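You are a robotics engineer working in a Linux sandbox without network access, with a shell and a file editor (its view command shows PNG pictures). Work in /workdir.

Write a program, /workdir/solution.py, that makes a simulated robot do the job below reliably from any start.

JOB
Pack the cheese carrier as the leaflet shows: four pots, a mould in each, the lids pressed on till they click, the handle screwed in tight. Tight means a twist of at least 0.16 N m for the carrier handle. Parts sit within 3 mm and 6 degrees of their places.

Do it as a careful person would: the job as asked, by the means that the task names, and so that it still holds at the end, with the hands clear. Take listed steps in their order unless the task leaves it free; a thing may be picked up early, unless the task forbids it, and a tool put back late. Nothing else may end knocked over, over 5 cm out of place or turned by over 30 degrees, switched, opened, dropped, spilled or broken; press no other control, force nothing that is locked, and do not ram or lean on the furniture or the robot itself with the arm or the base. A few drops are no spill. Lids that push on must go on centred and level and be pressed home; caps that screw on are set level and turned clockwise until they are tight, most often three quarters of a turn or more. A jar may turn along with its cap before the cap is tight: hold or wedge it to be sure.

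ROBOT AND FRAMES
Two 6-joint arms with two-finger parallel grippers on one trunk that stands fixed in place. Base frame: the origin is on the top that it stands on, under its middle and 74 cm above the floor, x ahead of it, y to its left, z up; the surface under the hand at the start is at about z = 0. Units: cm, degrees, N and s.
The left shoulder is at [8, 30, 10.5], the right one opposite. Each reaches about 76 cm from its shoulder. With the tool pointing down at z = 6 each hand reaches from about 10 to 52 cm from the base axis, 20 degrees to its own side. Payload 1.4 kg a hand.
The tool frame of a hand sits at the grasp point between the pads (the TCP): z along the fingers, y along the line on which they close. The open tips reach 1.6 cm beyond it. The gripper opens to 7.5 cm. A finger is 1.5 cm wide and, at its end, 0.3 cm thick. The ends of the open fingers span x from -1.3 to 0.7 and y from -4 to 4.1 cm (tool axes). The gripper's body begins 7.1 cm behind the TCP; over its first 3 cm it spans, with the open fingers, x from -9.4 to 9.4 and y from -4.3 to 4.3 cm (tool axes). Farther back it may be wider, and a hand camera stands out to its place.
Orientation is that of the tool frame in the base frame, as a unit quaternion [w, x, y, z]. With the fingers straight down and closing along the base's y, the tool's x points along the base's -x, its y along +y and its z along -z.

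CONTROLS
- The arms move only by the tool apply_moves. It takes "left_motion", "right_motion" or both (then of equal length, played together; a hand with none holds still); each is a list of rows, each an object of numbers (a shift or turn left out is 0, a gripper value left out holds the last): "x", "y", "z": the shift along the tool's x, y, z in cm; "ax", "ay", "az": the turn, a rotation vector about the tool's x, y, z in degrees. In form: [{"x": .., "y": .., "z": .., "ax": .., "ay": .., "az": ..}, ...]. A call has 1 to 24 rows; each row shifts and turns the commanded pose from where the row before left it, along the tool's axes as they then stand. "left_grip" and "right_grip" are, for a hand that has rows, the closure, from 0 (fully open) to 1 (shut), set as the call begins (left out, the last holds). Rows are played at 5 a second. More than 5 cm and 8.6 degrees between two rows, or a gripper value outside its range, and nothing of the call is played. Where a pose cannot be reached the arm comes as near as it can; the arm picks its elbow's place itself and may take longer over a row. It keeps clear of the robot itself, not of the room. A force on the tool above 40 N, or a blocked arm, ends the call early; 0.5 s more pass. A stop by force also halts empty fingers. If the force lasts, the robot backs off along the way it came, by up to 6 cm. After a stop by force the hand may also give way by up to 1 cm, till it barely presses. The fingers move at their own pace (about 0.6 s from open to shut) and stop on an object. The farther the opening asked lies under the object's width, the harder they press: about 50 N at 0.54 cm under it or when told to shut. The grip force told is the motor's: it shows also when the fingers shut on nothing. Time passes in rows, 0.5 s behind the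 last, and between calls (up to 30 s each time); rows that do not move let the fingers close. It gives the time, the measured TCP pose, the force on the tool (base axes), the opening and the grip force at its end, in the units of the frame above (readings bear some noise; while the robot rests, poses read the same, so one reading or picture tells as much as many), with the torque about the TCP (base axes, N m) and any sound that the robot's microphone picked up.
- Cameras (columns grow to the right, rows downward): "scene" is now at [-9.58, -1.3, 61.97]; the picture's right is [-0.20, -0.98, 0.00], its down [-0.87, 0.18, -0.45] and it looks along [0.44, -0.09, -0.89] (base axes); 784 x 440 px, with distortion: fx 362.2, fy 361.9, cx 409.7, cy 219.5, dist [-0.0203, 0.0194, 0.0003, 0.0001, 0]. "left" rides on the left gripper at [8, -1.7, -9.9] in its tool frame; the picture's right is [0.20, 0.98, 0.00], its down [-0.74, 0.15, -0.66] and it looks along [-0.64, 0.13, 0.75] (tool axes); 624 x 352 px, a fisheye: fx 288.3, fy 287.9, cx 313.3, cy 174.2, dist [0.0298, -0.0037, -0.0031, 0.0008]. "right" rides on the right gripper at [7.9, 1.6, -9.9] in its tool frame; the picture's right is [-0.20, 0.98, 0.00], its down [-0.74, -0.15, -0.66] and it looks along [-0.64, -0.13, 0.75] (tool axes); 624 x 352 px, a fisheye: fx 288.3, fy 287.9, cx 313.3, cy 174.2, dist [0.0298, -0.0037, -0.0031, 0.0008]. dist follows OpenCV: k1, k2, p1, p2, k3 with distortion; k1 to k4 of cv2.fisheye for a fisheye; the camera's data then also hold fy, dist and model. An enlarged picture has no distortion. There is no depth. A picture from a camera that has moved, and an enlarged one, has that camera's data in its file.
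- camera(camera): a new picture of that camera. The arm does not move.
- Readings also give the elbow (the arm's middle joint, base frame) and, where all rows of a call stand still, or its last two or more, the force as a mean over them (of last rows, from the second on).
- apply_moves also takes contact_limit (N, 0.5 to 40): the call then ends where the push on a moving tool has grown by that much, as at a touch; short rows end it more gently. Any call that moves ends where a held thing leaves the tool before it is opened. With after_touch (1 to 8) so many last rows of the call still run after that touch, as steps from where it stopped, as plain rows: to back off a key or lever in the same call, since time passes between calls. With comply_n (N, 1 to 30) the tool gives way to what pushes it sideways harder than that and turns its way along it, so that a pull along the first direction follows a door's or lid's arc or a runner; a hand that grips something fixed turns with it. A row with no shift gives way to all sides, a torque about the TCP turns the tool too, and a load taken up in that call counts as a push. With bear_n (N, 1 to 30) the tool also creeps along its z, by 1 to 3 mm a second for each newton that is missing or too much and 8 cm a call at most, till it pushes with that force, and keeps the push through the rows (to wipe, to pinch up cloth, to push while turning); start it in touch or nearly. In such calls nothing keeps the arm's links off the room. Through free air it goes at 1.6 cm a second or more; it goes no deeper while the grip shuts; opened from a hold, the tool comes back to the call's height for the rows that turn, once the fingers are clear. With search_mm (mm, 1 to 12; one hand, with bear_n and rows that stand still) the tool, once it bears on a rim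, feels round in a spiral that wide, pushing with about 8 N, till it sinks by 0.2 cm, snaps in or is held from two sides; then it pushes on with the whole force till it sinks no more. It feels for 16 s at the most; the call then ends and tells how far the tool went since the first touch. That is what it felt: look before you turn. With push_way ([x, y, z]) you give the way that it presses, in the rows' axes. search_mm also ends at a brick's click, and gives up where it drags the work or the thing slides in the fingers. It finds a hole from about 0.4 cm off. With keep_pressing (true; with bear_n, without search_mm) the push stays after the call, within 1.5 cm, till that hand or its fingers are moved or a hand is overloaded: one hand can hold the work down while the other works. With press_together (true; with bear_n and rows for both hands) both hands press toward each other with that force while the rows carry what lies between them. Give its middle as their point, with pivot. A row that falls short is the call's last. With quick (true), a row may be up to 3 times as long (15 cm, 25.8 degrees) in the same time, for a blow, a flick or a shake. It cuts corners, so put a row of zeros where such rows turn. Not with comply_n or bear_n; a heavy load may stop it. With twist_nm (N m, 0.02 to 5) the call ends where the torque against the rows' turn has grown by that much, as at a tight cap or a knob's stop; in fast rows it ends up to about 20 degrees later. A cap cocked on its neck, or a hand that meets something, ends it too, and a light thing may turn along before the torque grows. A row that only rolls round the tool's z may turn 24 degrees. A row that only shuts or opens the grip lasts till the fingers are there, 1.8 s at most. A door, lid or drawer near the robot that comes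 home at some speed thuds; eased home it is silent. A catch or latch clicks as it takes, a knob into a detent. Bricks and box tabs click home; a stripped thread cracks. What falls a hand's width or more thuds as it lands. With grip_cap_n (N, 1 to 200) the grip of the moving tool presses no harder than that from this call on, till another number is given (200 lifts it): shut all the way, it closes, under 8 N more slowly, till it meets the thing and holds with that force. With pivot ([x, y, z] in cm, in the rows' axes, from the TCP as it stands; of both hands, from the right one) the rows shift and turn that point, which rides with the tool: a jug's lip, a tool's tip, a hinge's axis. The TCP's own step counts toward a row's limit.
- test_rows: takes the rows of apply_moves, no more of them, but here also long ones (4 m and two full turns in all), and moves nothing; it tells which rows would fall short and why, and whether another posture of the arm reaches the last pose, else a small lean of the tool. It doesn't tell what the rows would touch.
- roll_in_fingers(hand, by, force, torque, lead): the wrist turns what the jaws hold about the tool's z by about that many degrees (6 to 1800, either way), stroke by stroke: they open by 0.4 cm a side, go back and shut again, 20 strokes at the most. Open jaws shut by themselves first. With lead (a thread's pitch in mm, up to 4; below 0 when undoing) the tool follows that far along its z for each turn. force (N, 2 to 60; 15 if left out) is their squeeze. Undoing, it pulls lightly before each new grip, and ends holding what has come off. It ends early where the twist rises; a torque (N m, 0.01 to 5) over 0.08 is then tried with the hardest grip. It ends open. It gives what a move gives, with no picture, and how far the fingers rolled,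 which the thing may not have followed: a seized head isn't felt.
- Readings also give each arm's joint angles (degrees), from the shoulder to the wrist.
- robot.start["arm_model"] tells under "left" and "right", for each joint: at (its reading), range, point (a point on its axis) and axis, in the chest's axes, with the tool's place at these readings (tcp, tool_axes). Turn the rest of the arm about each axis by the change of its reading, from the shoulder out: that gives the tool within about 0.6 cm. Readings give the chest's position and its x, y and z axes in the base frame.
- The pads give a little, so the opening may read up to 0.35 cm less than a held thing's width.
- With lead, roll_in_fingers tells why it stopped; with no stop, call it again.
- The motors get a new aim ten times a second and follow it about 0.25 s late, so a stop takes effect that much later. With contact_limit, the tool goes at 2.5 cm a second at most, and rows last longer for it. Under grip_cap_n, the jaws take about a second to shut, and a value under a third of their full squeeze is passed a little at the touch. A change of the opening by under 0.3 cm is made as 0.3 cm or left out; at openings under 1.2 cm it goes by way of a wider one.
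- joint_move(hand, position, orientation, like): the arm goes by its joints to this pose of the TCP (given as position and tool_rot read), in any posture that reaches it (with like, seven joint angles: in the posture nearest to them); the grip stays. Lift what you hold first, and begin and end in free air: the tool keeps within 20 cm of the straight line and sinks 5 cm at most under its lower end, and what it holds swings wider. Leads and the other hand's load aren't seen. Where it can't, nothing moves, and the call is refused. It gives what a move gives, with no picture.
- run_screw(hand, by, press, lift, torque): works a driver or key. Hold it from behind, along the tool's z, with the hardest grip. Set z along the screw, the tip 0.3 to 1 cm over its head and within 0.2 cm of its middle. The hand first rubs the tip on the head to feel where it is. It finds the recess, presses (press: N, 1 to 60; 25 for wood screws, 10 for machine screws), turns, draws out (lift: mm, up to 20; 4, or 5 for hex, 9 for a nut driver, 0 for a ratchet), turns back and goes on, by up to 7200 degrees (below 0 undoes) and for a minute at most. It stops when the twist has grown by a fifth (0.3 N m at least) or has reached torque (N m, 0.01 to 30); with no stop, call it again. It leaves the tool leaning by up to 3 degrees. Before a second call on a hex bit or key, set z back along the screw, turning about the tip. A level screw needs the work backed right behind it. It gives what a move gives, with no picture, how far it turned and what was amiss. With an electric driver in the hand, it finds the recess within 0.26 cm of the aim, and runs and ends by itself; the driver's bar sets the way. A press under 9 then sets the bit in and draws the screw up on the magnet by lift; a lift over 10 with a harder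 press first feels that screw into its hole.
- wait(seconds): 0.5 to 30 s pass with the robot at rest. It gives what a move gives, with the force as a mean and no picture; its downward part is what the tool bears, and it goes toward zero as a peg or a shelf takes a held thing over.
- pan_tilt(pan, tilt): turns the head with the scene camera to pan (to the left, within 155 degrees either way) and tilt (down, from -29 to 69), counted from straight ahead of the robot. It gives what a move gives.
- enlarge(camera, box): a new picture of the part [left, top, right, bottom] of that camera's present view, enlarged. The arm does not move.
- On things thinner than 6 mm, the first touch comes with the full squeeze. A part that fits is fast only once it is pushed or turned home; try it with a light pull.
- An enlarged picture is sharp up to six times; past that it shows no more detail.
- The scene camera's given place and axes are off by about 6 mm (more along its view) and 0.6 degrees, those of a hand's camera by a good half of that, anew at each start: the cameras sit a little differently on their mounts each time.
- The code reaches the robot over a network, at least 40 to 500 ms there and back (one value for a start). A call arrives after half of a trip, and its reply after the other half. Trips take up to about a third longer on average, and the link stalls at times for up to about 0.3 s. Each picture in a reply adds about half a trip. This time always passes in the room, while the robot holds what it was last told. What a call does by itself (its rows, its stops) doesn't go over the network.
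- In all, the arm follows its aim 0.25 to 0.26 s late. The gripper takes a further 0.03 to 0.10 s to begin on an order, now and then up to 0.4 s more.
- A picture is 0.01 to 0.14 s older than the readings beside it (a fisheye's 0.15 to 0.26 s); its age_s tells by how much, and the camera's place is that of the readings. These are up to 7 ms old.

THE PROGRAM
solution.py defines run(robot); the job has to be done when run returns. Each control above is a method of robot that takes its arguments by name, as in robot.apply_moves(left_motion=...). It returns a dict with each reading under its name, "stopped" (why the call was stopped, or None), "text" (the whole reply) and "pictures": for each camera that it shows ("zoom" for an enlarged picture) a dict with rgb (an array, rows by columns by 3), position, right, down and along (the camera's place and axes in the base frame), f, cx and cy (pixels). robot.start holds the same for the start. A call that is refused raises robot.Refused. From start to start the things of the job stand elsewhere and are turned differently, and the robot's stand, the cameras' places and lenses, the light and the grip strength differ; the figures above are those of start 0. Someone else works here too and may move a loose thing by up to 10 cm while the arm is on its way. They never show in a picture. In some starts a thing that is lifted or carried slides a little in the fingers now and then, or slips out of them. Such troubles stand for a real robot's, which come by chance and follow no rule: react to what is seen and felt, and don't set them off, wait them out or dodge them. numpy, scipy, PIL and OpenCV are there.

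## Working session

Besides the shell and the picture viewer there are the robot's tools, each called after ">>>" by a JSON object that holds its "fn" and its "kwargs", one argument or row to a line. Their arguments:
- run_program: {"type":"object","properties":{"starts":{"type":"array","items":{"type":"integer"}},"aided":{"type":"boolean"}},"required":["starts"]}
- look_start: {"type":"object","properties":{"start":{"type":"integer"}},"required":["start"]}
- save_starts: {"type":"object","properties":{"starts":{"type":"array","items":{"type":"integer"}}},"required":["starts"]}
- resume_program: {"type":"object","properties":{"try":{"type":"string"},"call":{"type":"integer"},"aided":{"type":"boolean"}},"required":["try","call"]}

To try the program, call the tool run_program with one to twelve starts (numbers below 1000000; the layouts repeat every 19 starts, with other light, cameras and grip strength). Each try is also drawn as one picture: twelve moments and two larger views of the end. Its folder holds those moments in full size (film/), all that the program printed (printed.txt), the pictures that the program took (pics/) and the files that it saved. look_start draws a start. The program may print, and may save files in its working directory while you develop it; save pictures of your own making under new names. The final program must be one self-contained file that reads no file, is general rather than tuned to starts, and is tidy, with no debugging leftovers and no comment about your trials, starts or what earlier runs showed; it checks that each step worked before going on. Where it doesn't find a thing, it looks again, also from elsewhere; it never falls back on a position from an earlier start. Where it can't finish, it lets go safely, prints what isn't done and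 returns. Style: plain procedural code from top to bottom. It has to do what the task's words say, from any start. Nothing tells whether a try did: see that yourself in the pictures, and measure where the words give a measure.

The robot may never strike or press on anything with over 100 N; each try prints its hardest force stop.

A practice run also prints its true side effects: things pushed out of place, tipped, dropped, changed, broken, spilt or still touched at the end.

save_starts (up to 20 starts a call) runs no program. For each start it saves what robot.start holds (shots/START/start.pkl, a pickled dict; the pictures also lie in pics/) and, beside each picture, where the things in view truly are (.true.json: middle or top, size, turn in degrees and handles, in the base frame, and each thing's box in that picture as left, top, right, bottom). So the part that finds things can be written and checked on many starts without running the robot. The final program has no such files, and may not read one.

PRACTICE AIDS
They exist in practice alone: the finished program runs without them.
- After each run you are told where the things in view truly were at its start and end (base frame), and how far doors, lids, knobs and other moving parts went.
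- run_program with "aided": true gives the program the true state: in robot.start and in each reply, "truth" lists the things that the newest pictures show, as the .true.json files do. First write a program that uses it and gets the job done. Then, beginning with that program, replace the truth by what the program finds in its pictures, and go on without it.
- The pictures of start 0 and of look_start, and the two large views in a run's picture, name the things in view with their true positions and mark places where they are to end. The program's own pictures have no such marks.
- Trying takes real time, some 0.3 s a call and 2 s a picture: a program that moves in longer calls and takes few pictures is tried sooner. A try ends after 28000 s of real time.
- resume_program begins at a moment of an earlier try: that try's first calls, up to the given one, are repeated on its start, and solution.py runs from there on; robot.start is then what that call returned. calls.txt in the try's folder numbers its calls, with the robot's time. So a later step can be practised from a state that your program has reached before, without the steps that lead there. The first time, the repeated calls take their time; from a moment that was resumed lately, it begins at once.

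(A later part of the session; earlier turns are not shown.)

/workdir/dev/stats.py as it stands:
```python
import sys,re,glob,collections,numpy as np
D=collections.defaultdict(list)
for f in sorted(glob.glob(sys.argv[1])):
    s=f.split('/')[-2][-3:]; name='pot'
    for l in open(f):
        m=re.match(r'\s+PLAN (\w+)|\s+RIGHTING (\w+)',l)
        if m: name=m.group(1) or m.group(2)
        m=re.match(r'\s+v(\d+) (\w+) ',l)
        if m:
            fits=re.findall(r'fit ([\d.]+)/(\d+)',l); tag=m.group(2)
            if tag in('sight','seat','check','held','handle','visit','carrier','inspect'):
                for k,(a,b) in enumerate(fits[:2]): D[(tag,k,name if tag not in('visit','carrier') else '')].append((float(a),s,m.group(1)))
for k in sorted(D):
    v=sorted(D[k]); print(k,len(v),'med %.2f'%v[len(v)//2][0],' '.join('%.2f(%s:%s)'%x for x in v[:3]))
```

>>> {"fn": "run_program", "kwargs": {
  "starts": [400,401,402,403,404,405,406,407,408,409,410,411],
  "aided": false
}}

```text
start 400: the program ran to its end; ended at 632 s after 415 calls; force stops 0; side effects: none; picture: runs/022_start400/film.png
truly, at the start (base frame, cm): cheese carrier middle [35.1, 4.4, 1.9], turned -92.0 degrees; cheese pot middle [40.7, 43.5, 3.1], turned 94.0 degrees; cheese mould middle [39.8, -10.9, 3.2], turned -90.0 degrees; cheese pot middle [39.1, 35.7, 3.1], turned -90.0 degrees; cheese mould middle [39.8, -19.3, 3.2], turned -90.0 degrees; cheese pot middle [39.1, 27.3, 3.1], turned -90.0 degrees; cheese mould middle [39.8, -27.7, 3.2], turned -90.0 degrees; cheese pot middle [39.1, 18.9, 3.1], turned -90.0 degrees; cheese mould middle [39.8, -36.1, 3.2], turned -90.0 degrees; cheese lid middle [31.3, -10.9, 1.7], turned -90.0 degrees; cheese lid middle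 [31.3, -19.3, 1.7], turned -90.0 degrees; cheese lid middle [31.3, -27.7, 1.7], turned -90.0 degrees; cheese lid middle [31.3, -36.1, 1.7], turned -90.0 degrees; carrier handle middle [21.3, -37.2, 2.0], turned 167.0 degrees; steel tray middle [39.1, 31.5, 0.7], turned -90.0 degrees; steel tray middle [31.8, -23.5, 0.7], turned -90.0 degrees
truly, at the end (base frame, cm): cheese carrier middle [35.1, 4.5, 1.9], turned -92.0 degrees; cheese pot middle [30.9, 9.1, 3.9], turned 30.0 degrees; cheese mould middle [39.8, 8.7, 5.2], turned -71.0 degrees; cheese pot middle [30.7, 0.3, 3.9], turned -168.0 degrees; cheese mould middle [31.0, 9.2, 5.2], turned -51.0 degrees; cheese pot middle [39.8, 8.7, 3.9], turned -118.0 degrees; cheese mould middle [39.4, 0.1, 5.2], turned -53.0 degrees; cheese pot middle [39.4, 0.0, 3.9], turned -114.0 degrees; cheese mould middle [30.8, 0.3, 5.2], turned -32.0 degrees; cheese lid middle [39.8, 8.7, 8.5], turned -78.0 degrees; cheese lid middle [31.0, 9.2, 8.5], turned -56.0 degrees; cheese lid middle [39.4, 0.1, 8.5], turned -55.0 degrees; cheese lid middle [30.8, 0.3, 8.5], turned -28.0 degrees; carrier handle middle [35.1, 4.5, 8.3], turned -73.0 degrees; steel tray middle [39.1, 31.5, 0.7], turned -90.0 degrees; steel tray middle [31.8, -23.5, 0.7], turned -90.0 degrees
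The carrier is packed.

start 401: the program ran to its end; ended at 634 s after 439 calls; force stops 0; side effects: none; picture: runs/022_start401/film.png
truly, at the start (base frame, cm): cheese carrier middle [34.3, -15.4, 1.9], turned -91.0 degrees; cheese pot middle [39.1, 24.1, 3.1], turned -90.0 degrees; cheese mould middle [39.8, -30.9, 3.2], turned -90.0 degrees; cheese pot middle [37.7, 15.6, 3.1], turned 31.0 degrees; cheese mould middle [39.8, -39.3, 3.2], turned -90.0 degrees; cheese pot middle [39.1, 7.3, 3.1], turned -90.0 degrees; cheese mould middle [39.8, -47.7, 3.2], turned -90.0 degrees; cheese pot middle [39.1, -1.1, 3.1], turned -90.0 degrees; cheese mould middle [39.8, -56.1, 3.2], turned -90.0 degrees; cheese lid middle [31.3, -30.9, 1.7], turned -90.0 degrees; cheese lid middle [31.3, -39.3, 1.7], turned -90.0 degrees; cheese lid middle [25.4, -48.0, 1.7], turned 92.0 degrees; cheese lid middle [31.3, -56.1, 1.7], turned -90.0 degrees; carrier handle middle [3.5, -49.6, 1.5], turned -100.0 degrees; blue t-shirt middle [56.9, 21.6, 3.3], its own corners (two of the hem, then the upper outer ends) [[50.4, 21.4, 0.1], [55.8, 21.0, 0.1], [60.5, 11.8, 0.1], [51.6, 28.9, 0.1]], the middle of its top edge [63.6, 20.5, 0.2], 18% lying open; steel tray middle [39.1, 11.5, 0.7], turned -90.0 degrees
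truly, at the end (base frame, cm): cheese carrier middle [34.3, -15.4, 1.9], turned -91.0 degrees; cheese pot middle [30.0, -11.1, 3.9], turned -140.0 degrees; cheese mould middle [38.9, -11.2, 5.2], turned -58.0 degrees; cheese pot middle [38.8, -11.1, 3.9], turned 5.0 degrees; cheese mould middle [38.8, -20.0, 5.2], turned -57.0 degrees; cheese pot middle [29.9, -19.9, 3.9], turned -120.0 degrees; cheese mould middle [30.0, -11.1, 5.2], turned -24.0 degrees; cheese pot middle [38.7, -19.9, 3.9], turned -103.0 degrees; cheese mould middle [30.0, -19.9, 5.2], turned -28.0 degrees; cheese lid middle [38.9, -11.2, 8.5], turned -58.0 degrees; cheese lid middle [38.8, -20.0, 8.5], turned -53.0 degrees; cheese lid middle [30.0, -11.1, 8.5], turned 172.0 degrees; cheese lid middle [30.0, -19.9, 8.5], turned -20.0 degrees; carrier handle middle [34.3, -15.4, 8.3], turned -104.0 degrees; steel tray middle [31.8, -43.5, 0.7], turned -90.0 degrees; steel tray middle [39.1, 11.5, 0.7], turned -90.0 degrees
The carrier is packed.

start 402: the program ran to its end; ended at 639 s after 437 calls; force stops 0; side effects: none; picture: runs/022_start402/film.png
truly, at the start (base frame, cm): cheese carrier middle [33.7, 4.2, 1.9], turned -96.0 degrees; cheese pot middle [33.1, 48.3, 3.1], turned -82.0 degrees; cheese mould middle [39.8, -10.9, 3.2], turned -90.0 degrees; cheese pot middle [34.3, 40.0, 3.1], turned -82.0 degrees; cheese mould middle [39.8, -19.3, 3.2], turned -90.0 degrees; cheese pot middle [35.5, 31.7, 3.1], turned -82.0 degrees; cheese mould middle [38.1, -27.2, 3.2], turned 51.0 degrees; cheese pot middle [36.6, 23.4, 3.1], turned -82.0 degrees; cheese mould middle [39.8, -36.1, 3.2], turned -90.0 degrees; cheese lid middle [31.3, -10.9, 1.7], turned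 -90.0 degrees; cheese lid middle [31.3, -19.3, 1.7], turned -90.0 degrees; cheese lid middle [28.0, -27.0, 1.7], turned 107.0 degrees; cheese lid middle [31.3, -36.1, 1.7], turned -90.0 degrees; carrier handle middle [23.4, -34.3, 2.1], turned 87.0 degrees; steel tray middle [34.9, 35.9, 0.7], turned -82.0 degrees; steel tray middle [31.8, -23.5, 0.7], turned -90.0 degrees
truly, at the end (base frame, cm): cheese carrier middle [33.7, 4.2, 1.9], turned -96.0 degrees; cheese pot middle [29.9, 9.1, 3.9], turned -154.0 degrees; cheese mould middle [38.6, 8.1, 5.2], turned -71.0 degrees; cheese pot middle [28.9, 0.4, 3.9], turned -169.0 degrees; cheese mould middle [30.0, 9.1, 5.2], turned -51.0 degrees; cheese pot middle [38.6, 8.1, 3.9], turned -122.0 degrees; cheese mould middle [37.8, -0.7, 5.2], turned 74.0 degrees; cheese pot middle [37.7, -0.6, 3.9], turned -115.0 degrees; cheese mould middle [29.0, 0.5, 5.2], turned -29.0 degrees; cheese lid middle [38.6, 8.1, 8.5], turned -77.0 degrees; cheese lid middle [30.0, 9.1, 8.5], turned -56.0 degrees; cheese lid middle [37.8, -0.7, 8.5], turned 140.0 degrees; cheese lid middle [29.0, 0.5, 8.5], turned -25.0 degrees; carrier handle middle [33.7, 4.2, 8.3], turned -94.0 degrees; steel tray middle [34.9, 35.9, 0.7], turned -82.0 degrees; steel tray middle [31.8, -23.5, 0.7], turned -90.0 degrees
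The carrier is packed.

start 403: the program ran to its end; ended at 722 s after 454 calls; force stops 0; side effects: none; picture: runs/022_start403/film.png
truly, at the start (base frame, cm): cheese carrier middle [32.3, -16.0, 1.9], turned -90.0 degrees; cheese pot middle [37.9, 25.1, 3.1], turned 147.0 degrees; cheese mould middle [39.8, -30.9, 3.2], turned -90.0 degrees; cheese pot middle [39.1, 15.7, 3.1], turned -90.0 degrees; cheese mould middle [39.8, -39.3, 3.2], turned -90.0 degrees; cheese pot middle [39.1, 7.3, 3.1], turned -90.0 degrees; cheese mould middle [39.8, -47.7, 3.2], turned -90.0 degrees; cheese pot middle [39.1, -1.1, 3.1], turned -90.0 degrees; cheese mould middle [39.8, -56.1, 3.2], turned -90.0 degrees; cheese lid middle [31.3, -30.9, 1.7], turned -90.0 degrees; cheese lid middle [25.0, -39.5, 1.7], turned -12.0 degrees; cheese lid middle [31.3, -47.7, 1.7], turned -90.0 degrees; cheese lid middle [31.3, -56.1, 1.7], turned -90.0 degrees; carrier handle middle [10.5, -48.3, 1.5], turned -115.0 degrees; blue t-shirt middle [56.9, 21.6, 3.3], its own corners (two of the hem, then the upper outer ends) [[50.4, 21.4, 0.1], [55.8, 21.0, 0.1], [60.5, 11.8, 0.1], [51.6, 28.9, 0.1]], the middle of its top edge [63.6, 20.5, 0.2], 18% lying open; steel tray middle [39.1, 11.5, 0.7], turned -90.0 degrees
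truly, at the end (base frame, cm): cheese carrier middle [32.3, -16.0, 1.9], turned -90.0 degrees; cheese pot middle [27.8, -11.5, 3.9], turned 94.0 degrees; cheese mould middle [36.9, -11.6, 5.2], turned -59.0 degrees; cheese pot middle [36.8, -11.6, 3.9], turned -120.0 degrees; cheese mould middle [36.9, -20.4, 5.2], turned -60.0 degrees; cheese pot middle [27.9, -20.3, 3.9], turned -121.0 degrees; cheese mould middle [27.8, -11.6, 5.2], turned -24.0 degrees; cheese pot middle [36.8, -20.4, 3.9], turned -107.0 degrees; cheese mould middle [27.8, -20.3, 5.2], turned -32.0 degrees; cheese lid middle [36.9, -11.6, 8.5], turned -58.0 degrees; cheese lid middle [36.9, -20.4, 8.5], turned 29.0 degrees; cheese lid middle [27.8, -11.6, 8.5], turned -12.0 degrees; cheese lid middle [27.8, -20.3, 8.5], turned -24.0 degrees; carrier handle middle [32.3, -16.0, 8.3], turned -67.0 degrees; steel tray middle [31.8, -43.5, 0.7], turned -90.0 degrees; steel tray middle [39.1, 11.5, 0.7], turned -90.0 degrees
The carrier is packed.

start 404: the program ran to its end; ended at 653 s after 423 calls; force stops 0; side effects: none; picture: runs/022_start404/film.png
truly, at the start (base frame, cm): cheese carrier middle [32.3, -1.0, 1.9], turned -90.0 degrees; cheese pot middle [39.1, 39.1, 3.1], turned -90.0 degrees; cheese mould middle [39.8, -15.9, 3.2], turned -90.0 degrees; cheese pot middle [39.1, 30.7, 3.1], turned -90.0 degrees; cheese mould middle [39.8, -24.3, 3.2], turned -90.0 degrees; cheese pot middle [39.1, 22.3, 3.1], turned -90.0 degrees; cheese mould middle [39.8, -32.7, 3.2], turned -90.0 degrees; cheese pot middle [39.1, 13.9, 3.1], turned -90.0 degrees; cheese mould middle [39.8, -41.1, 3.2], turned -90.0 degrees; cheese lid middle [31.3, -15.9, 1.7], turned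 -90.0 degrees; cheese lid middle [31.3, -24.3, 1.7], turned -90.0 degrees; cheese lid middle [31.3, -32.7, 1.7], turned -90.0 degrees; cheese lid middle [31.3, -41.1, 1.7], turned -90.0 degrees; carrier handle middle [22.7, -38.2, 2.1], turned 100.0 degrees; steel tray middle [39.1, 26.5, 0.7], turned -90.0 degrees; steel tray middle [31.8, -28.5, 0.7], turned -90.0 degrees
truly, at the end (base frame, cm): cheese carrier middle [32.3, -1.0, 1.9], turned -90.0 degrees; cheese pot middle [27.9, 3.5, 3.9], turned -155.0 degrees; cheese mould middle [36.8, 3.4, 5.2], turned -65.0 degrees; cheese pot middle [36.8, 3.4, 3.9], turned -131.0 degrees; cheese mould middle [28.0, 3.5, 5.2], turned -42.0 degrees; cheese pot middle [28.0, -5.4, 3.9], turned -133.0 degrees; cheese mould middle [36.9, -5.4, 5.2], turned -47.0 degrees; cheese pot middle [36.8, -5.4, 3.9], turned -115.0 degrees; cheese mould middle [28.0, -5.3, 5.2], turned -24.0 degrees; cheese lid middle [36.8, 3.4, 8.5], turned -71.0 degrees; cheese lid middle [28.0, 3.5, 8.5], turned -47.0 degrees; cheese lid middle [36.9, -5.4, 8.5], turned -46.0 degrees; cheese lid middle [28.0, -5.3, 8.5], turned -19.0 degrees; carrier handle middle [32.3, -1.0, 8.3], turned 129.0 degrees; steel tray middle [31.8, -28.5, 0.7], turned -90.0 degrees; steel tray middle [39.1, 26.5, 0.7], turned -90.0 degrees
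Trouble: the handle is no longer where it was seen
The carrier is packed.

start 405: the program ran to its end; ended at 613 s after 401 calls; force stops 0; side effects: none; picture: runs/022_start405/film.png
truly, at the start (base frame, cm): cheese carrier middle [33.7, 4.4, 1.9], turned -92.0 degrees; cheese pot middle [39.1, 44.1, 3.1], turned -90.0 degrees; cheese mould middle [39.8, -10.9, 3.2], turned -90.0 degrees; cheese pot middle [39.1, 35.7, 3.1], turned -90.0 degrees; cheese mould middle [39.8, -19.3, 3.2], turned -90.0 degrees; cheese pot middle [39.1, 27.3, 3.1], turned -90.0 degrees; cheese mould middle [39.8, -27.7, 3.2], turned -90.0 degrees; cheese pot middle [39.1, 18.9, 3.1], turned -90.0 degrees; cheese mould middle [39.8, -36.1, 3.2], turned -90.0 degrees; cheese lid middle [31.3, -10.9, 1.7], turned -90.0 degrees; cheese lid middle [31.3, -19.3, 1.7], turned -90.0 degrees; cheese lid middle [31.3, -27.7, 1.7], turned -90.0 degrees; cheese lid middle [31.3, -36.1, 1.7], turned -90.0 degrees; carrier handle middle [25.0, -38.1, 2.0], turned -21.0 degrees; steel tray middle [39.1, 31.5, 0.7], turned -90.0 degrees; steel tray middle [31.8, -23.5, 0.7], turned -90.0 degrees
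truly, at the end (base frame, cm): cheese carrier middle [33.7, 4.4, 1.9], turned -92.0 degrees; cheese pot middle [29.5, 9.0, 3.9], turned -158.0 degrees; cheese mould middle [38.4, 8.7, 5.2], turned -71.0 degrees; cheese pot middle [29.2, 0.2, 3.9], turned -153.0 degrees; cheese mould middle [29.5, 9.1, 5.2], turned -50.0 degrees; cheese pot middle [38.4, 8.6, 3.9], turned -119.0 degrees; cheese mould middle [38.1, -0.1, 5.2], turned -54.0 degrees; cheese pot middle [38.0, -0.1, 3.9], turned -119.0 degrees; cheese mould middle [29.2, 0.3, 5.2], turned -29.0 degrees; cheese lid middle [38.4, 8.7, 8.5], turned -76.0 degrees; cheese lid middle [29.5, 9.1, 8.5], turned -56.0 degrees; cheese lid middle [38.1, -0.1, 8.5], turned -55.0 degrees; cheese lid middle [29.2, 0.3, 8.5], turned -28.0 degrees; carrier handle middle [33.7, 4.4, 8.3], turned -80.0 degrees; steel tray middle [39.1, 31.5, 0.7], turned -90.0 degrees; steel tray middle [31.8, -23.5, 0.7], turned -90.0 degrees
The carrier is packed.

start 406: the program ran to its end; ended at 596 s after 399 calls; force stops 0; side effects: none; picture: runs/022_start406/film.png
truly, at the start (base frame, cm): cheese carrier middle [32.3, 4.0, 1.9], turned -90.0 degrees; cheese pot middle [39.1, 44.1, 3.1], turned -90.0 degrees; cheese mould middle [39.8, -10.9, 3.2], turned -90.0 degrees; cheese pot middle [39.1, 35.7, 3.1], turned -90.0 degrees; cheese mould middle [39.8, -19.3, 3.2], turned -90.0 degrees; cheese pot middle [37.8, 26.9, 3.1], turned -156.0 degrees; cheese mould middle [39.8, -27.7, 3.2], turned -90.0 degrees; cheese pot middle [39.1, 18.9, 3.1], turned -90.0 degrees; cheese mould middle [39.8, -36.1, 3.2], turned -90.0 degrees; cheese lid middle [31.3, -10.9, 1.7], turned -90.0 degrees; cheese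 lid middle [31.3, -19.3, 1.7], turned -90.0 degrees; cheese lid middle [31.3, -27.7, 1.7], turned -90.0 degrees; cheese lid middle [31.3, -36.1, 1.7], turned -90.0 degrees; carrier handle middle [23.7, -25.1, 2.1], turned -97.0 degrees; steel tray middle [39.1, 31.5, 0.7], turned -90.0 degrees; steel tray middle [31.8, -23.5, 0.7], turned -90.0 degrees
truly, at the end (base frame, cm): cheese carrier middle [32.3, 4.0, 1.9], turned -90.0 degrees; cheese pot middle [28.0, 8.5, 3.9], turned -157.0 degrees; cheese mould middle [36.9, 8.4, 5.2], turned -71.0 degrees; cheese pot middle [28.0, -0.4, 3.9], turned -154.0 degrees; cheese mould middle [28.1, 8.5, 5.2], turned -48.0 degrees; cheese pot middle [36.8, 8.4, 3.9], turned 171.0 degrees; cheese mould middle [36.8, -0.4, 5.2], turned -52.0 degrees; cheese pot middle [36.8, -0.4, 3.9], turned -117.0 degrees; cheese mould middle [28.1, -0.4, 5.2], turned -28.0 degrees; cheese lid middle [36.9, 8.4, 8.5], turned -76.0 degrees; cheese lid middle [28.1, 8.5, 8.5], turned -54.0 degrees; cheese lid middle [36.8, -0.4, 8.5], turned -53.0 degrees; cheese lid middle [28.1, -0.4, 8.5], turned -26.0 degrees; carrier handle middle [32.3, 4.0, 8.3], turned -72.0 degrees; steel tray middle [39.1, 31.5, 0.7], turned -90.0 degrees; steel tray middle [31.8, -23.5, 0.7], turned -90.0 degrees
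The carrier is packed.

start 407: the program ran to its end; ended at 649 s after 420 calls; force stops 0; side effects: none; picture: runs/022_start407/film.png
truly, at the start (base frame, cm): cheese carrier middle [32.3, 4.0, 1.9], turned -90.0 degrees; cheese pot middle [39.1, 44.1, 3.1], turned -90.0 degrees; cheese mould middle [39.8, -10.9, 3.2], turned -90.0 degrees; cheese pot middle [39.1, 35.7, 3.1], turned -90.0 degrees; cheese mould middle [39.8, -19.3, 3.2], turned -90.0 degrees; cheese pot middle [39.1, 27.3, 3.1], turned -90.0 degrees; cheese mould middle [39.8, -27.7, 3.2], turned -90.0 degrees; cheese pot middle [39.1, 18.9, 3.1], turned -90.0 degrees; cheese mould middle [39.8, -36.1, 3.2], turned -90.0 degrees; cheese lid middle [31.3, -10.9, 1.7], turned -90.0 degrees; cheese lid middle [31.3, -19.3, 1.7], turned -90.0 degrees; cheese lid middle [31.3, -27.7, 1.7], turned -90.0 degrees; cheese lid middle [31.3, -36.1, 1.7], turned -90.0 degrees; carrier handle middle [22.5, -37.2, 2.1], turned 173.0 degrees; steel tray middle [39.1, 31.5, 0.7], turned -90.0 degrees; steel tray middle [31.8, -23.5, 0.7], turned -90.0 degrees
truly, at the end (base frame, cm): cheese carrier middle [32.3, 4.0, 1.9], turned -90.0 degrees; cheese pot middle [27.9, 8.5, 3.9], turned -156.0 degrees; cheese mould middle [36.9, 8.4, 5.2], turned -64.0 degrees; cheese pot middle [27.9, -0.4, 3.9], turned -168.0 degrees; cheese mould middle [28.0, 8.6, 5.2], turned -48.0 degrees; cheese pot middle [36.8, 8.4, 3.9], turned -116.0 degrees; cheese mould middle [36.9, -0.5, 5.2], turned -52.0 degrees; cheese pot middle [36.8, -0.4, 3.9], turned -117.0 degrees; cheese mould middle [27.9, -0.3, 5.2], turned -27.0 degrees; cheese lid middle [36.9, 8.4, 8.5], turned -74.0 degrees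; cheese lid middle [28.0, 8.6, 8.5], turned -54.0 degrees; cheese lid middle [36.9, -0.5, 8.5], turned -52.0 degrees; cheese lid middle [27.9, -0.3, 8.5], turned -40.0 degrees; carrier handle middle [32.3, 4.0, 8.3], turned -69.0 degrees; steel tray middle [31.8, -23.5, 0.7], turned -90.0 degrees; steel tray middle [39.1, 31.5, 0.7], turned -90.0 degrees
The carrier is packed.

start 408: the program ran to its end; ended at 571 s after 394 calls; force stops 0; side effects: none; picture: runs/022_start408/film.png
truly, at the start (base frame, cm): cheese carrier middle [32.3, 4.0, 1.9], turned -90.0 degrees; cheese pot middle [39.1, 44.1, 3.1], turned -90.0 degrees; cheese mould middle [39.8, -10.9, 3.2], turned -90.0 degrees; cheese pot middle [39.1, 35.7, 3.1], turned -90.0 degrees; cheese mould middle [39.8, -19.3, 3.2], turned -90.0 degrees; cheese pot middle [39.1, 27.3, 3.1], turned -90.0 degrees; cheese mould middle [39.8, -27.7, 3.2], turned -90.0 degrees; cheese pot middle [39.1, 18.9, 3.1], turned -90.0 degrees; cheese mould middle [39.8, -36.1, 3.2], turned -90.0 degrees; cheese lid middle [31.3, -10.9, 1.7], turned -90.0 degrees; cheese lid middle [31.3, -19.3, 1.7], turned -90.0 degrees; cheese lid middle [31.3, -27.7, 1.7], turned -90.0 degrees; cheese lid middle [31.3, -36.1, 1.7], turned -90.0 degrees; carrier handle middle [22.1, -34.4, 2.1], turned -85.0 degrees; steel tray middle [39.1, 31.5, 0.7], turned -90.0 degrees; steel tray middle [31.8, -23.5, 0.7], turned -90.0 degrees
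truly, at the end (base frame, cm): cheese carrier middle [32.3, 4.0, 1.9], turned -90.0 degrees; cheese pot middle [27.9, 8.5, 3.9], turned -160.0 degrees; cheese mould middle [36.8, 8.5, 5.2], turned -68.0 degrees; cheese pot middle [28.0, -0.3, 3.9], turned -155.0 degrees; cheese mould middle [27.9, 8.6, 5.2], turned -47.0 degrees; cheese pot middle [36.7, 8.5, 3.9], turned -120.0 degrees; cheese mould middle [36.8, -0.3, 5.2], turned -51.0 degrees; cheese pot middle [36.8, -0.4, 3.9], turned -117.0 degrees; cheese mould middle [28.0, -0.3, 5.2], turned -26.0 degrees; cheese lid middle [36.8, 8.5, 8.5], turned -77.0 degrees; cheese lid middle [27.9, 8.6, 8.5], turned -52.0 degrees; cheese lid middle [36.8, -0.3, 8.5], turned -53.0 degrees; cheese lid middle [28.0, -0.3, 8.5], turned -25.0 degrees; carrier handle middle [32.3, 4.0, 8.3], turned -75.0 degrees; steel tray middle [39.1, 31.5, 0.7], turned -90.0 degrees; steel tray middle [31.9, -23.8, 0.7], turned -90.0 degrees
The carrier is packed.

start 409: the program ran to its end; ended at 658 s after 414 calls; force stops 0; side effects: none; picture: runs/022_start409/film.png
truly, at the start (base frame, cm): cheese carrier middle [34.9, 4.7, 1.9], turned -91.0 degrees; cheese pot middle [37.1, 45.0, 3.1], turned -14.0 degrees; cheese mould middle [39.8, -10.9, 3.2], turned -90.0 degrees; cheese pot middle [39.1, 35.7, 3.1], turned -90.0 degrees; cheese mould middle [39.8, -19.3, 3.2], turned -90.0 degrees; cheese pot middle [39.1, 27.3, 3.1], turned -90.0 degrees; cheese mould middle [39.8, -27.7, 3.2], turned -90.0 degrees; cheese pot middle [39.1, 18.9, 3.1], turned -90.0 degrees; cheese mould middle [39.8, -36.1, 3.2], turned -90.0 degrees; cheese lid middle [31.3, -10.9, 1.7], turned -90.0 degrees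; cheese lid middle [31.3, -19.3, 1.7], turned -90.0 degrees; cheese lid middle [31.3, -27.7, 1.7], turned -90.0 degrees; cheese lid middle [31.3, -36.1, 1.7], turned -90.0 degrees; carrier handle middle [23.1, -33.4, 2.0], turned -108.0 degrees; steel tray middle [39.1, 31.5, 0.7], turned -90.0 degrees; steel tray middle [31.8, -23.5, 0.7], turned -90.0 degrees
truly, at the end (base frame, cm): cheese carrier middle [34.9, 4.7, 1.9], turned -91.0 degrees; cheese pot middle [30.6, 9.2, 3.9], turned -78.0 degrees; cheese mould middle [39.4, 9.1, 5.2], turned -72.0 degrees; cheese pot middle [30.5, 0.4, 3.9], turned -149.0 degrees; cheese mould middle [30.6, 9.2, 5.2], turned -50.0 degrees; cheese pot middle [39.3, 9.0, 3.9], turned -116.0 degrees; cheese mould middle [39.3, 0.3, 5.2], turned -59.0 degrees; cheese pot middle [39.3, 0.3, 3.9], turned -115.0 degrees; cheese mould middle [30.6, 0.4, 5.2], turned -31.0 degrees; cheese lid middle [39.4, 9.1, 8.5], turned -77.0 degrees; cheese lid middle [30.6, 9.2, 8.5], turned -55.0 degrees; cheese lid middle [39.3, 0.3, 8.5], turned -55.0 degrees; cheese lid middle [30.6, 0.4, 8.5], turned -14.0 degrees; carrier handle middle [34.9, 4.7, 8.3], turned -74.0 degrees; steel tray middle [31.8, -23.5, 0.7], turned -90.0 degrees; steel tray middle [39.0, 31.5, 0.7], turned -90.0 degrees
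The carrier is packed.

start 410: the program ran to its end; ended at 779 s after 425 calls; force stops 0; side effects: none; picture: runs/022_start410/film.png
truly, at the start (base frame, cm): cheese carrier middle [32.7, -5.9, 1.9], turned -91.0 degrees; cheese pot middle [37.8, 33.4, 3.1], turned 29.0 degrees; cheese mould middle [39.8, -20.9, 3.2], turned -90.0 degrees; cheese pot middle [39.1, 25.7, 3.1], turned -90.0 degrees; cheese mould middle [39.8, -29.3, 3.2], turned -90.0 degrees; cheese pot middle [39.1, 17.3, 3.1], turned -90.0 degrees; cheese mould middle [39.8, -37.7, 3.2], turned -90.0 degrees; cheese pot middle [39.1, 8.9, 3.1], turned -90.0 degrees; cheese mould middle [39.8, -46.1, 3.2], turned -90.0 degrees; cheese lid middle [31.3, -20.9, 1.7], turned -90.0 degrees; cheese lid middle [31.3, -29.3, 1.7], turned -90.0 degrees; cheese lid middle [31.3, -37.7, 1.7], turned -90.0 degrees; cheese lid middle [31.3, -46.1, 1.7], turned -90.0 degrees; carrier handle middle [9.8, -46.7, 1.5], turned -100.0 degrees; steel tray middle [39.1, 21.5, 0.7], turned -90.0 degrees; steel tray middle [31.8, -33.5, 0.7], turned -90.0 degrees
truly, at the end (base frame, cm): cheese carrier middle [32.7, -5.9, 1.9], turned -91.0 degrees; cheese pot middle [28.4, -1.5, 3.9], turned -36.0 degrees; cheese mould middle [37.3, -1.4, 5.2], turned -63.0 degrees; cheese pot middle [37.3, -1.5, 3.9], turned -116.0 degrees; cheese mould middle [37.2, -10.5, 5.2], turned -58.0 degrees; cheese pot middle [28.3, -10.3, 3.9], turned -131.0 degrees; cheese mould middle [28.4, -1.5, 5.2], turned -25.0 degrees; cheese pot middle [37.1, -10.5, 3.9], turned -110.0 degrees; cheese mould middle [28.3, -10.3, 5.2], turned -22.0 degrees; cheese lid middle [37.3, -1.4, 8.5], turned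 -68.0 degrees; cheese lid middle [37.2, -10.5, 8.5], turned -60.0 degrees; cheese lid middle [28.4, -1.5, 8.5], turned -21.0 degrees; cheese lid middle [28.3, -10.3, 8.5], turned -15.0 degrees; carrier handle middle [32.7, -5.9, 8.3], turned -61.0 degrees; steel tray middle [31.8, -33.5, 0.7], turned -90.0 degrees; steel tray middle [39.1, 21.5, 0.7], turned -90.0 degrees
The carrier is packed.

start 411: the program ran to its end; ended at 735 s after 404 calls; force stops 0; side effects: none; picture: runs/022_start411/film.png
truly, at the start (base frame, cm): cheese carrier middle [32.3, -6.0, 1.9], turned -90.0 degrees; cheese pot middle [39.1, 34.1, 3.1], turned -90.0 degrees; cheese mould middle [39.8, -20.9, 3.2], turned -90.0 degrees; cheese pot middle [39.1, 25.7, 3.1], turned -90.0 degrees; cheese mould middle [39.8, -29.3, 3.2], turned -90.0 degrees; cheese pot middle [39.1, 17.3, 3.1], turned -90.0 degrees; cheese mould middle [39.8, -37.7, 3.2], turned -90.0 degrees; cheese pot middle [39.1, 8.9, 3.1], turned -90.0 degrees; cheese mould middle [38.4, -46.1, 3.2], turned -95.0 degrees; cheese lid middle [31.3, -20.9, 1.7], turned -90.0 degrees; cheese lid middle [31.3, -29.3, 1.7], turned -90.0 degrees; cheese lid middle [31.3, -37.7, 1.7], turned -90.0 degrees; cheese lid middle [31.3, -46.1, 1.7], turned -90.0 degrees; carrier handle middle [13.6, -41.1, 1.5], turned -146.0 degrees; steel tray middle [39.1, 21.5, 0.7], turned -90.0 degrees; steel tray middle [31.8, -33.5, 0.7], turned -90.0 degrees
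truly, at the end (base frame, cm): cheese carrier middle [32.3, -6.0, 1.9], turned -90.0 degrees; cheese pot middle [28.0, -1.6, 3.9], turned -152.0 degrees; cheese mould middle [36.7, -1.4, 5.2], turned -63.0 degrees; cheese pot middle [36.7, -1.5, 3.9], turned -125.0 degrees; cheese mould middle [36.7, -10.3, 5.2], turned -60.0 degrees; cheese pot middle [28.0, -10.3, 3.9], turned -129.0 degrees; cheese mould middle [28.0, -1.7, 5.2], turned -23.0 degrees; cheese pot middle [36.7, -10.4, 3.9], turned -110.0 degrees; cheese mould middle [28.0, -10.3, 5.2], turned -26.0 degrees; cheese lid middle [36.7, -1.4, 8.5], turned -69.0 degrees; cheese lid middle [36.7, -10.3, 8.5], turned -60.0 degrees; cheese lid middle [28.0, -1.7, 8.5], turned -23.0 degrees; cheese lid middle [28.0, -10.3, 8.5], turned -19.0 degrees; carrier handle middle [32.3, -6.0, 8.3], turned -82.0 degrees; steel tray middle [31.8, -33.5, 0.7], turned -90.0 degrees; steel tray middle [39.1, 21.5, 0.7], turned -90.0 degrees
The carrier is packed.
```

```bash
cd /workdir/dev; ls; wc -l core.py arm.py job.py dbg.py; python stats.py '../runs/022_start*/log.txt' | tail -40
```

```text
arm.py
arm_c3.py
arm_c4.py
arm_c5.py
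arm_c6.py
arm_c7.py
arm_old.py
b1.py
b2.py
b3.py
build.py
built.py
c1.py
c2.py
c3.py
col.py
core.py
core_c4.py
core_c5.py
core_c6.py
core_c7.py
core_old.py
dbg.py
dims.py
dv.py
e1.py
e2.py
e3.py
e4.py
ed.py
g1.py
g2.py
g3.py
g4.py
g5.py
g6.py
g7.py
g8.py
g9.py
job.py
job_c3.py
job_c4.py
job_c5.py
job_c6.py
job_c7.py
job_old.py
kin.py
lidstat.py
lint.py
mv.py
probe.py
sheet.py
stats.py
t1.py
t10.py
t11.py
t12.py
t13.py
t14.py
t15.py
t16.py
t17.py
t18.py
t19.py
t2.py
t20.py
t21.py
t22.py
t23.py
t24.py
t25.py
t26.py
t27.py
t28.py
t29.py
t3.py
t30.py
t4.py
t5.py
t6.py
t7.py
t8.py
t9.py
vis.py
  370 core.py
  389 arm.py
  801 job.py
   94 dbg.py
 1654 total
('carrier', 0, '') 12 med 0.92 0.90(410:2) 0.90(411:2) 0.91(401:2)
('check', 0, 'handle') 12 med 0.85 0.80(403:453) 0.82(401:438) 0.83(404:422)
('check', 0, 'lid') 48 med 0.90 0.77(409:211) 0.78(410:232) 0.80(404:218)
('check', 0, 'mould') 48 med 0.95 0.80(402:132) 0.85(400:122) 0.85(401:171)
('check', 0, 'pot') 48 med 0.98 0.91(401:52) 0.94(411:23) 0.95(402:28)
('check', 1, 'handle') 12 med 0.67 0.58(403:453) 0.61(410:424) 0.64(400:414)
('check', 1, 'lid') 48 med 0.78 0.60(407:207) 0.62(401:226) 0.64(400:182)
('check', 1, 'mould') 48 med 0.78 0.69(401:205) 0.70(402:112) 0.70(403:134)
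('check', 1, 'pot') 48 med 0.84 0.74(400:42) 0.77(406:45) 0.78(411:62)
('handle', 0, 'handle') 167 med 0.84 0.74(410:375) 0.76(410:342) 0.76(410:355)
('handle', 1, 'handle') 167 med 0.63 0.54(403:422) 0.55(403:356) 0.55(403:389)
('held', 0, 'handle') 15 med 0.91 0.68(410:287) 0.79(401:301) 0.82(403:313)
('inspect', 0, 'handle') 1 med 0.32 0.32(404:273)
('inspect', 0, 'lid') 1 med 0.15 0.15(403:233)
('inspect', 0, 'mould') 1 med 0.14 0.14(402:134)
('seat', 0, 'handle') 31 med 0.84 0.79(409:289) 0.80(400:302) 0.80(403:350)
('seat', 0, 'lid') 99 med 0.85 0.73(406:170) 0.74(404:204) 0.74(404:250)
('seat', 0, 'mould') 96 med 0.90 0.80(409:97) 0.81(409:100) 0.81(409:161)
('seat', 0, 'pot') 101 med 0.96 0.81(401:44) 0.86(401:17) 0.86(401:19)
('seat', 1, 'handle') 31 med 0.64 0.56(403:352) 0.58(403:350) 0.61(400:281)
('seat', 1, 'lid') 99 med 0.75 0.58(401:213) 0.60(407:184) 0.60(407:187)
('seat', 1, 'mould') 96 med 0.77 0.65(402:104) 0.66(402:101) 0.67(410:157)
('seat', 1, 'pot') 101 med 0.83 0.72(400:35) 0.72(406:37) 0.74(406:34)
('sight', 0, 'handle') 28 med 0.75 0.39(404:269) 0.58(403:309) 0.59(410:282)
('sight', 0, 'lid') 48 med 0.91 0.77(409:239) 0.85(409:215) 0.87(409:173)
('sight', 0, 'mould') 48 med 0.92 0.83(401:136) 0.84(409:112) 0.85(410:112)
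('sight', 0, 'pot') 48 med 0.95 0.87(401:11) 0.89(403:11) 0.91(410:50)
('visit', 0, '') 24 med 0.87 0.77(401:111) 0.79(409:85) 0.81(410:85)
```

```bash
cd /workdir; ls runs | tail -15; grep -hE "TIGHTEN" runs/022_start*/log.txt | cut -c1-250 | tail -60; grep -nE "Trouble|CHECK|PLAN|RIGHTING|GONE|STOP" runs/022_start404/log.txt | cut -c1-250
```

```text
021_start340
021_start342
021_start346
022_start400
022_start401
022_start402
022_start403
022_start404
022_start405
022_start406
022_start407
022_start408
022_start409
022_start410
022_start411
    TIGHTEN [0.   0.08 0.11 0.23 0.24 0.13 0.19 0.13 0.32 0.38] 0.05
    TIGHTEN [0.   0.07 0.07 0.07 0.17 0.12 0.19 0.15 0.14 0.19 0.21 0.3  0.37] 0.05
    TIGHTEN [0.   0.11 0.16 0.18 0.19 0.13 0.2  0.29 0.37] 0.06
    TIGHTEN [0.   0.14 0.15 0.17 0.17 0.15 0.15 0.2  0.21 0.17 0.24 0.27 0.38 0.43] 0.04
    TIGHTEN [0.   0.07 0.1  0.1  0.12 0.16 0.18 0.16 0.18 0.17 0.16 0.3  0.3 ] 0.04
    TIGHTEN [0.   0.05 0.12 0.13 0.14 0.18 0.14 0.2  0.23 0.3  0.36] 0.03
    TIGHTEN [0.   0.1  0.18 0.17 0.26 0.2  0.23 0.31 0.43] 0.03
    TIGHTEN [0.   0.02 0.07 0.13 0.11 0.16 0.15 0.17 0.19 0.22 0.17 0.22 0.26 0.36 0.35] 0.04
    TIGHTEN [ 0.   -0.02  0.11  0.08  0.06  0.19  0.16  0.19  0.23  0.13  0.26  0.28  0.44] 0.05
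    TIGHTEN [0.   0.06 0.25 0.22 0.12 0.2  0.32 0.26 0.46 0.52] 0.05
    TIGHTEN [0.   0.09 0.12 0.15 0.12 0.18 0.15 0.18 0.18 0.32 0.39] 0.06
    TIGHTEN [0.   0.08 0.14 0.1  0.14 0.18 0.18 0.25 0.18 0.24 0.4  0.53] 0.05
15:    PLAN pot 1 [39.28 14.59  0.97] 15 -24.87 -47.8
43:    CHECK pot [-0.03 -0.07  0.03] [-0.1   0.02]
49:    PLAN pot 3 [39.12 22.69  0.95] 15 -12.47 -56.43
78:    CHECK pot [-0.02 -0.    0.08] [0.12 0.18]
84:    PLAN pot 0 [39.02 30.77  0.91] 15 1.31 -39.03
113:    CHECK pot [-0.14 -0.    0.03] [-0.    0.06]
119:    PLAN pot 2 [39.04 38.73  0.94] 15 14.79 -48.63
148:    CHECK pot [0.01 0.06 0.05] [-0.08  0.02]
164:    PLAN mould 0 [ 39.65 -15.78   0.86] 15 22.91 47.83
193:    CHECK mould [-0.11 -0.12  0.12] [-0.66  0.65]
199:    PLAN mould 2 [ 39.76 -24.16   0.8 ] 15 9.8 56.01
228:    CHECK mould [-0.07 -0.03  0.02] [-0.39  0.55]
234:    PLAN mould 1 [ 39.77 -32.65   0.79] 15 -4.5 38.86
263:    CHECK mould [-0.02 -0.26  0.22] [-0.63  0.49]
269:    PLAN mould 3 [ 39.69 -41.03   0.84] 15 -18.15 47.32
299:    CHECK mould [-0.12 -0.15  0.15] [0.06 0.08]
304:    PLAN lid 0 [ 31.12 -15.81   0.9 ] 15 29.46 48.51
339:    CHECK lid [ 0.04 -0.01 -0.05] [-1.17  1.03]
344:    PLAN lid 2 [ 31.25 -24.15   0.85] 15 13.03 55.93
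378:    CHECK lid [ 0.07  0.1  -0.05] [-1.2  0.1]
383:    PLAN lid 1 [ 31.23 -32.52   0.9 ] 15 -5.73 38.92
419:    CHECK lid [0.12 0.03 0.12] [-1.02  0.22]
424:    PLAN lid 3 [ 31.22 -40.96   0.91] 15 -23.51 47.23
459:    CHECK lid [-0.1  -0.03  0.13] [-0.7  -0.36]
463:    RIGHTING handle right [ 21.66 -32.97   2.17] [ 0.24 -0.97  0.01] -76.32 -25 [ 39.78 -41.08   0.84] [0. 0. 1.] -18.19 [ 0.86 -0.28 -0.43]
466:Trouble: the handle is no longer where it was seen
474:    GONE handle [ 22.9  -38.07   2.22] 89.45
477:    RIGHTING handle right [ 23.   -38.38   1.87] [ 0.91 -0.42  0.03] -24.89 -15 [ 39.83 -15.77   0.87] [0. 0. 1.] 22.82 [ 0.88  0.37 -0.29]
506:    PLAN handle 4 [ 39.96 -14.83   0.91] 15 24.07 103.42
668:#401 t=617.8 w=1993  right_motion=16 twist_nm=0.15 -> [32.37, -0.96, 12.75] F [0.5, 1.3, 0.1] T [0.02, -0.02, -0.11] w 2.85 32.5 STOP stopped in row 16 (right hand): the torque grew by the amount asked; the commanded pose is now the measured one 
695:    CHECK handle [-0.04 -0.05  0.12] [-1.1  -0.68]
```

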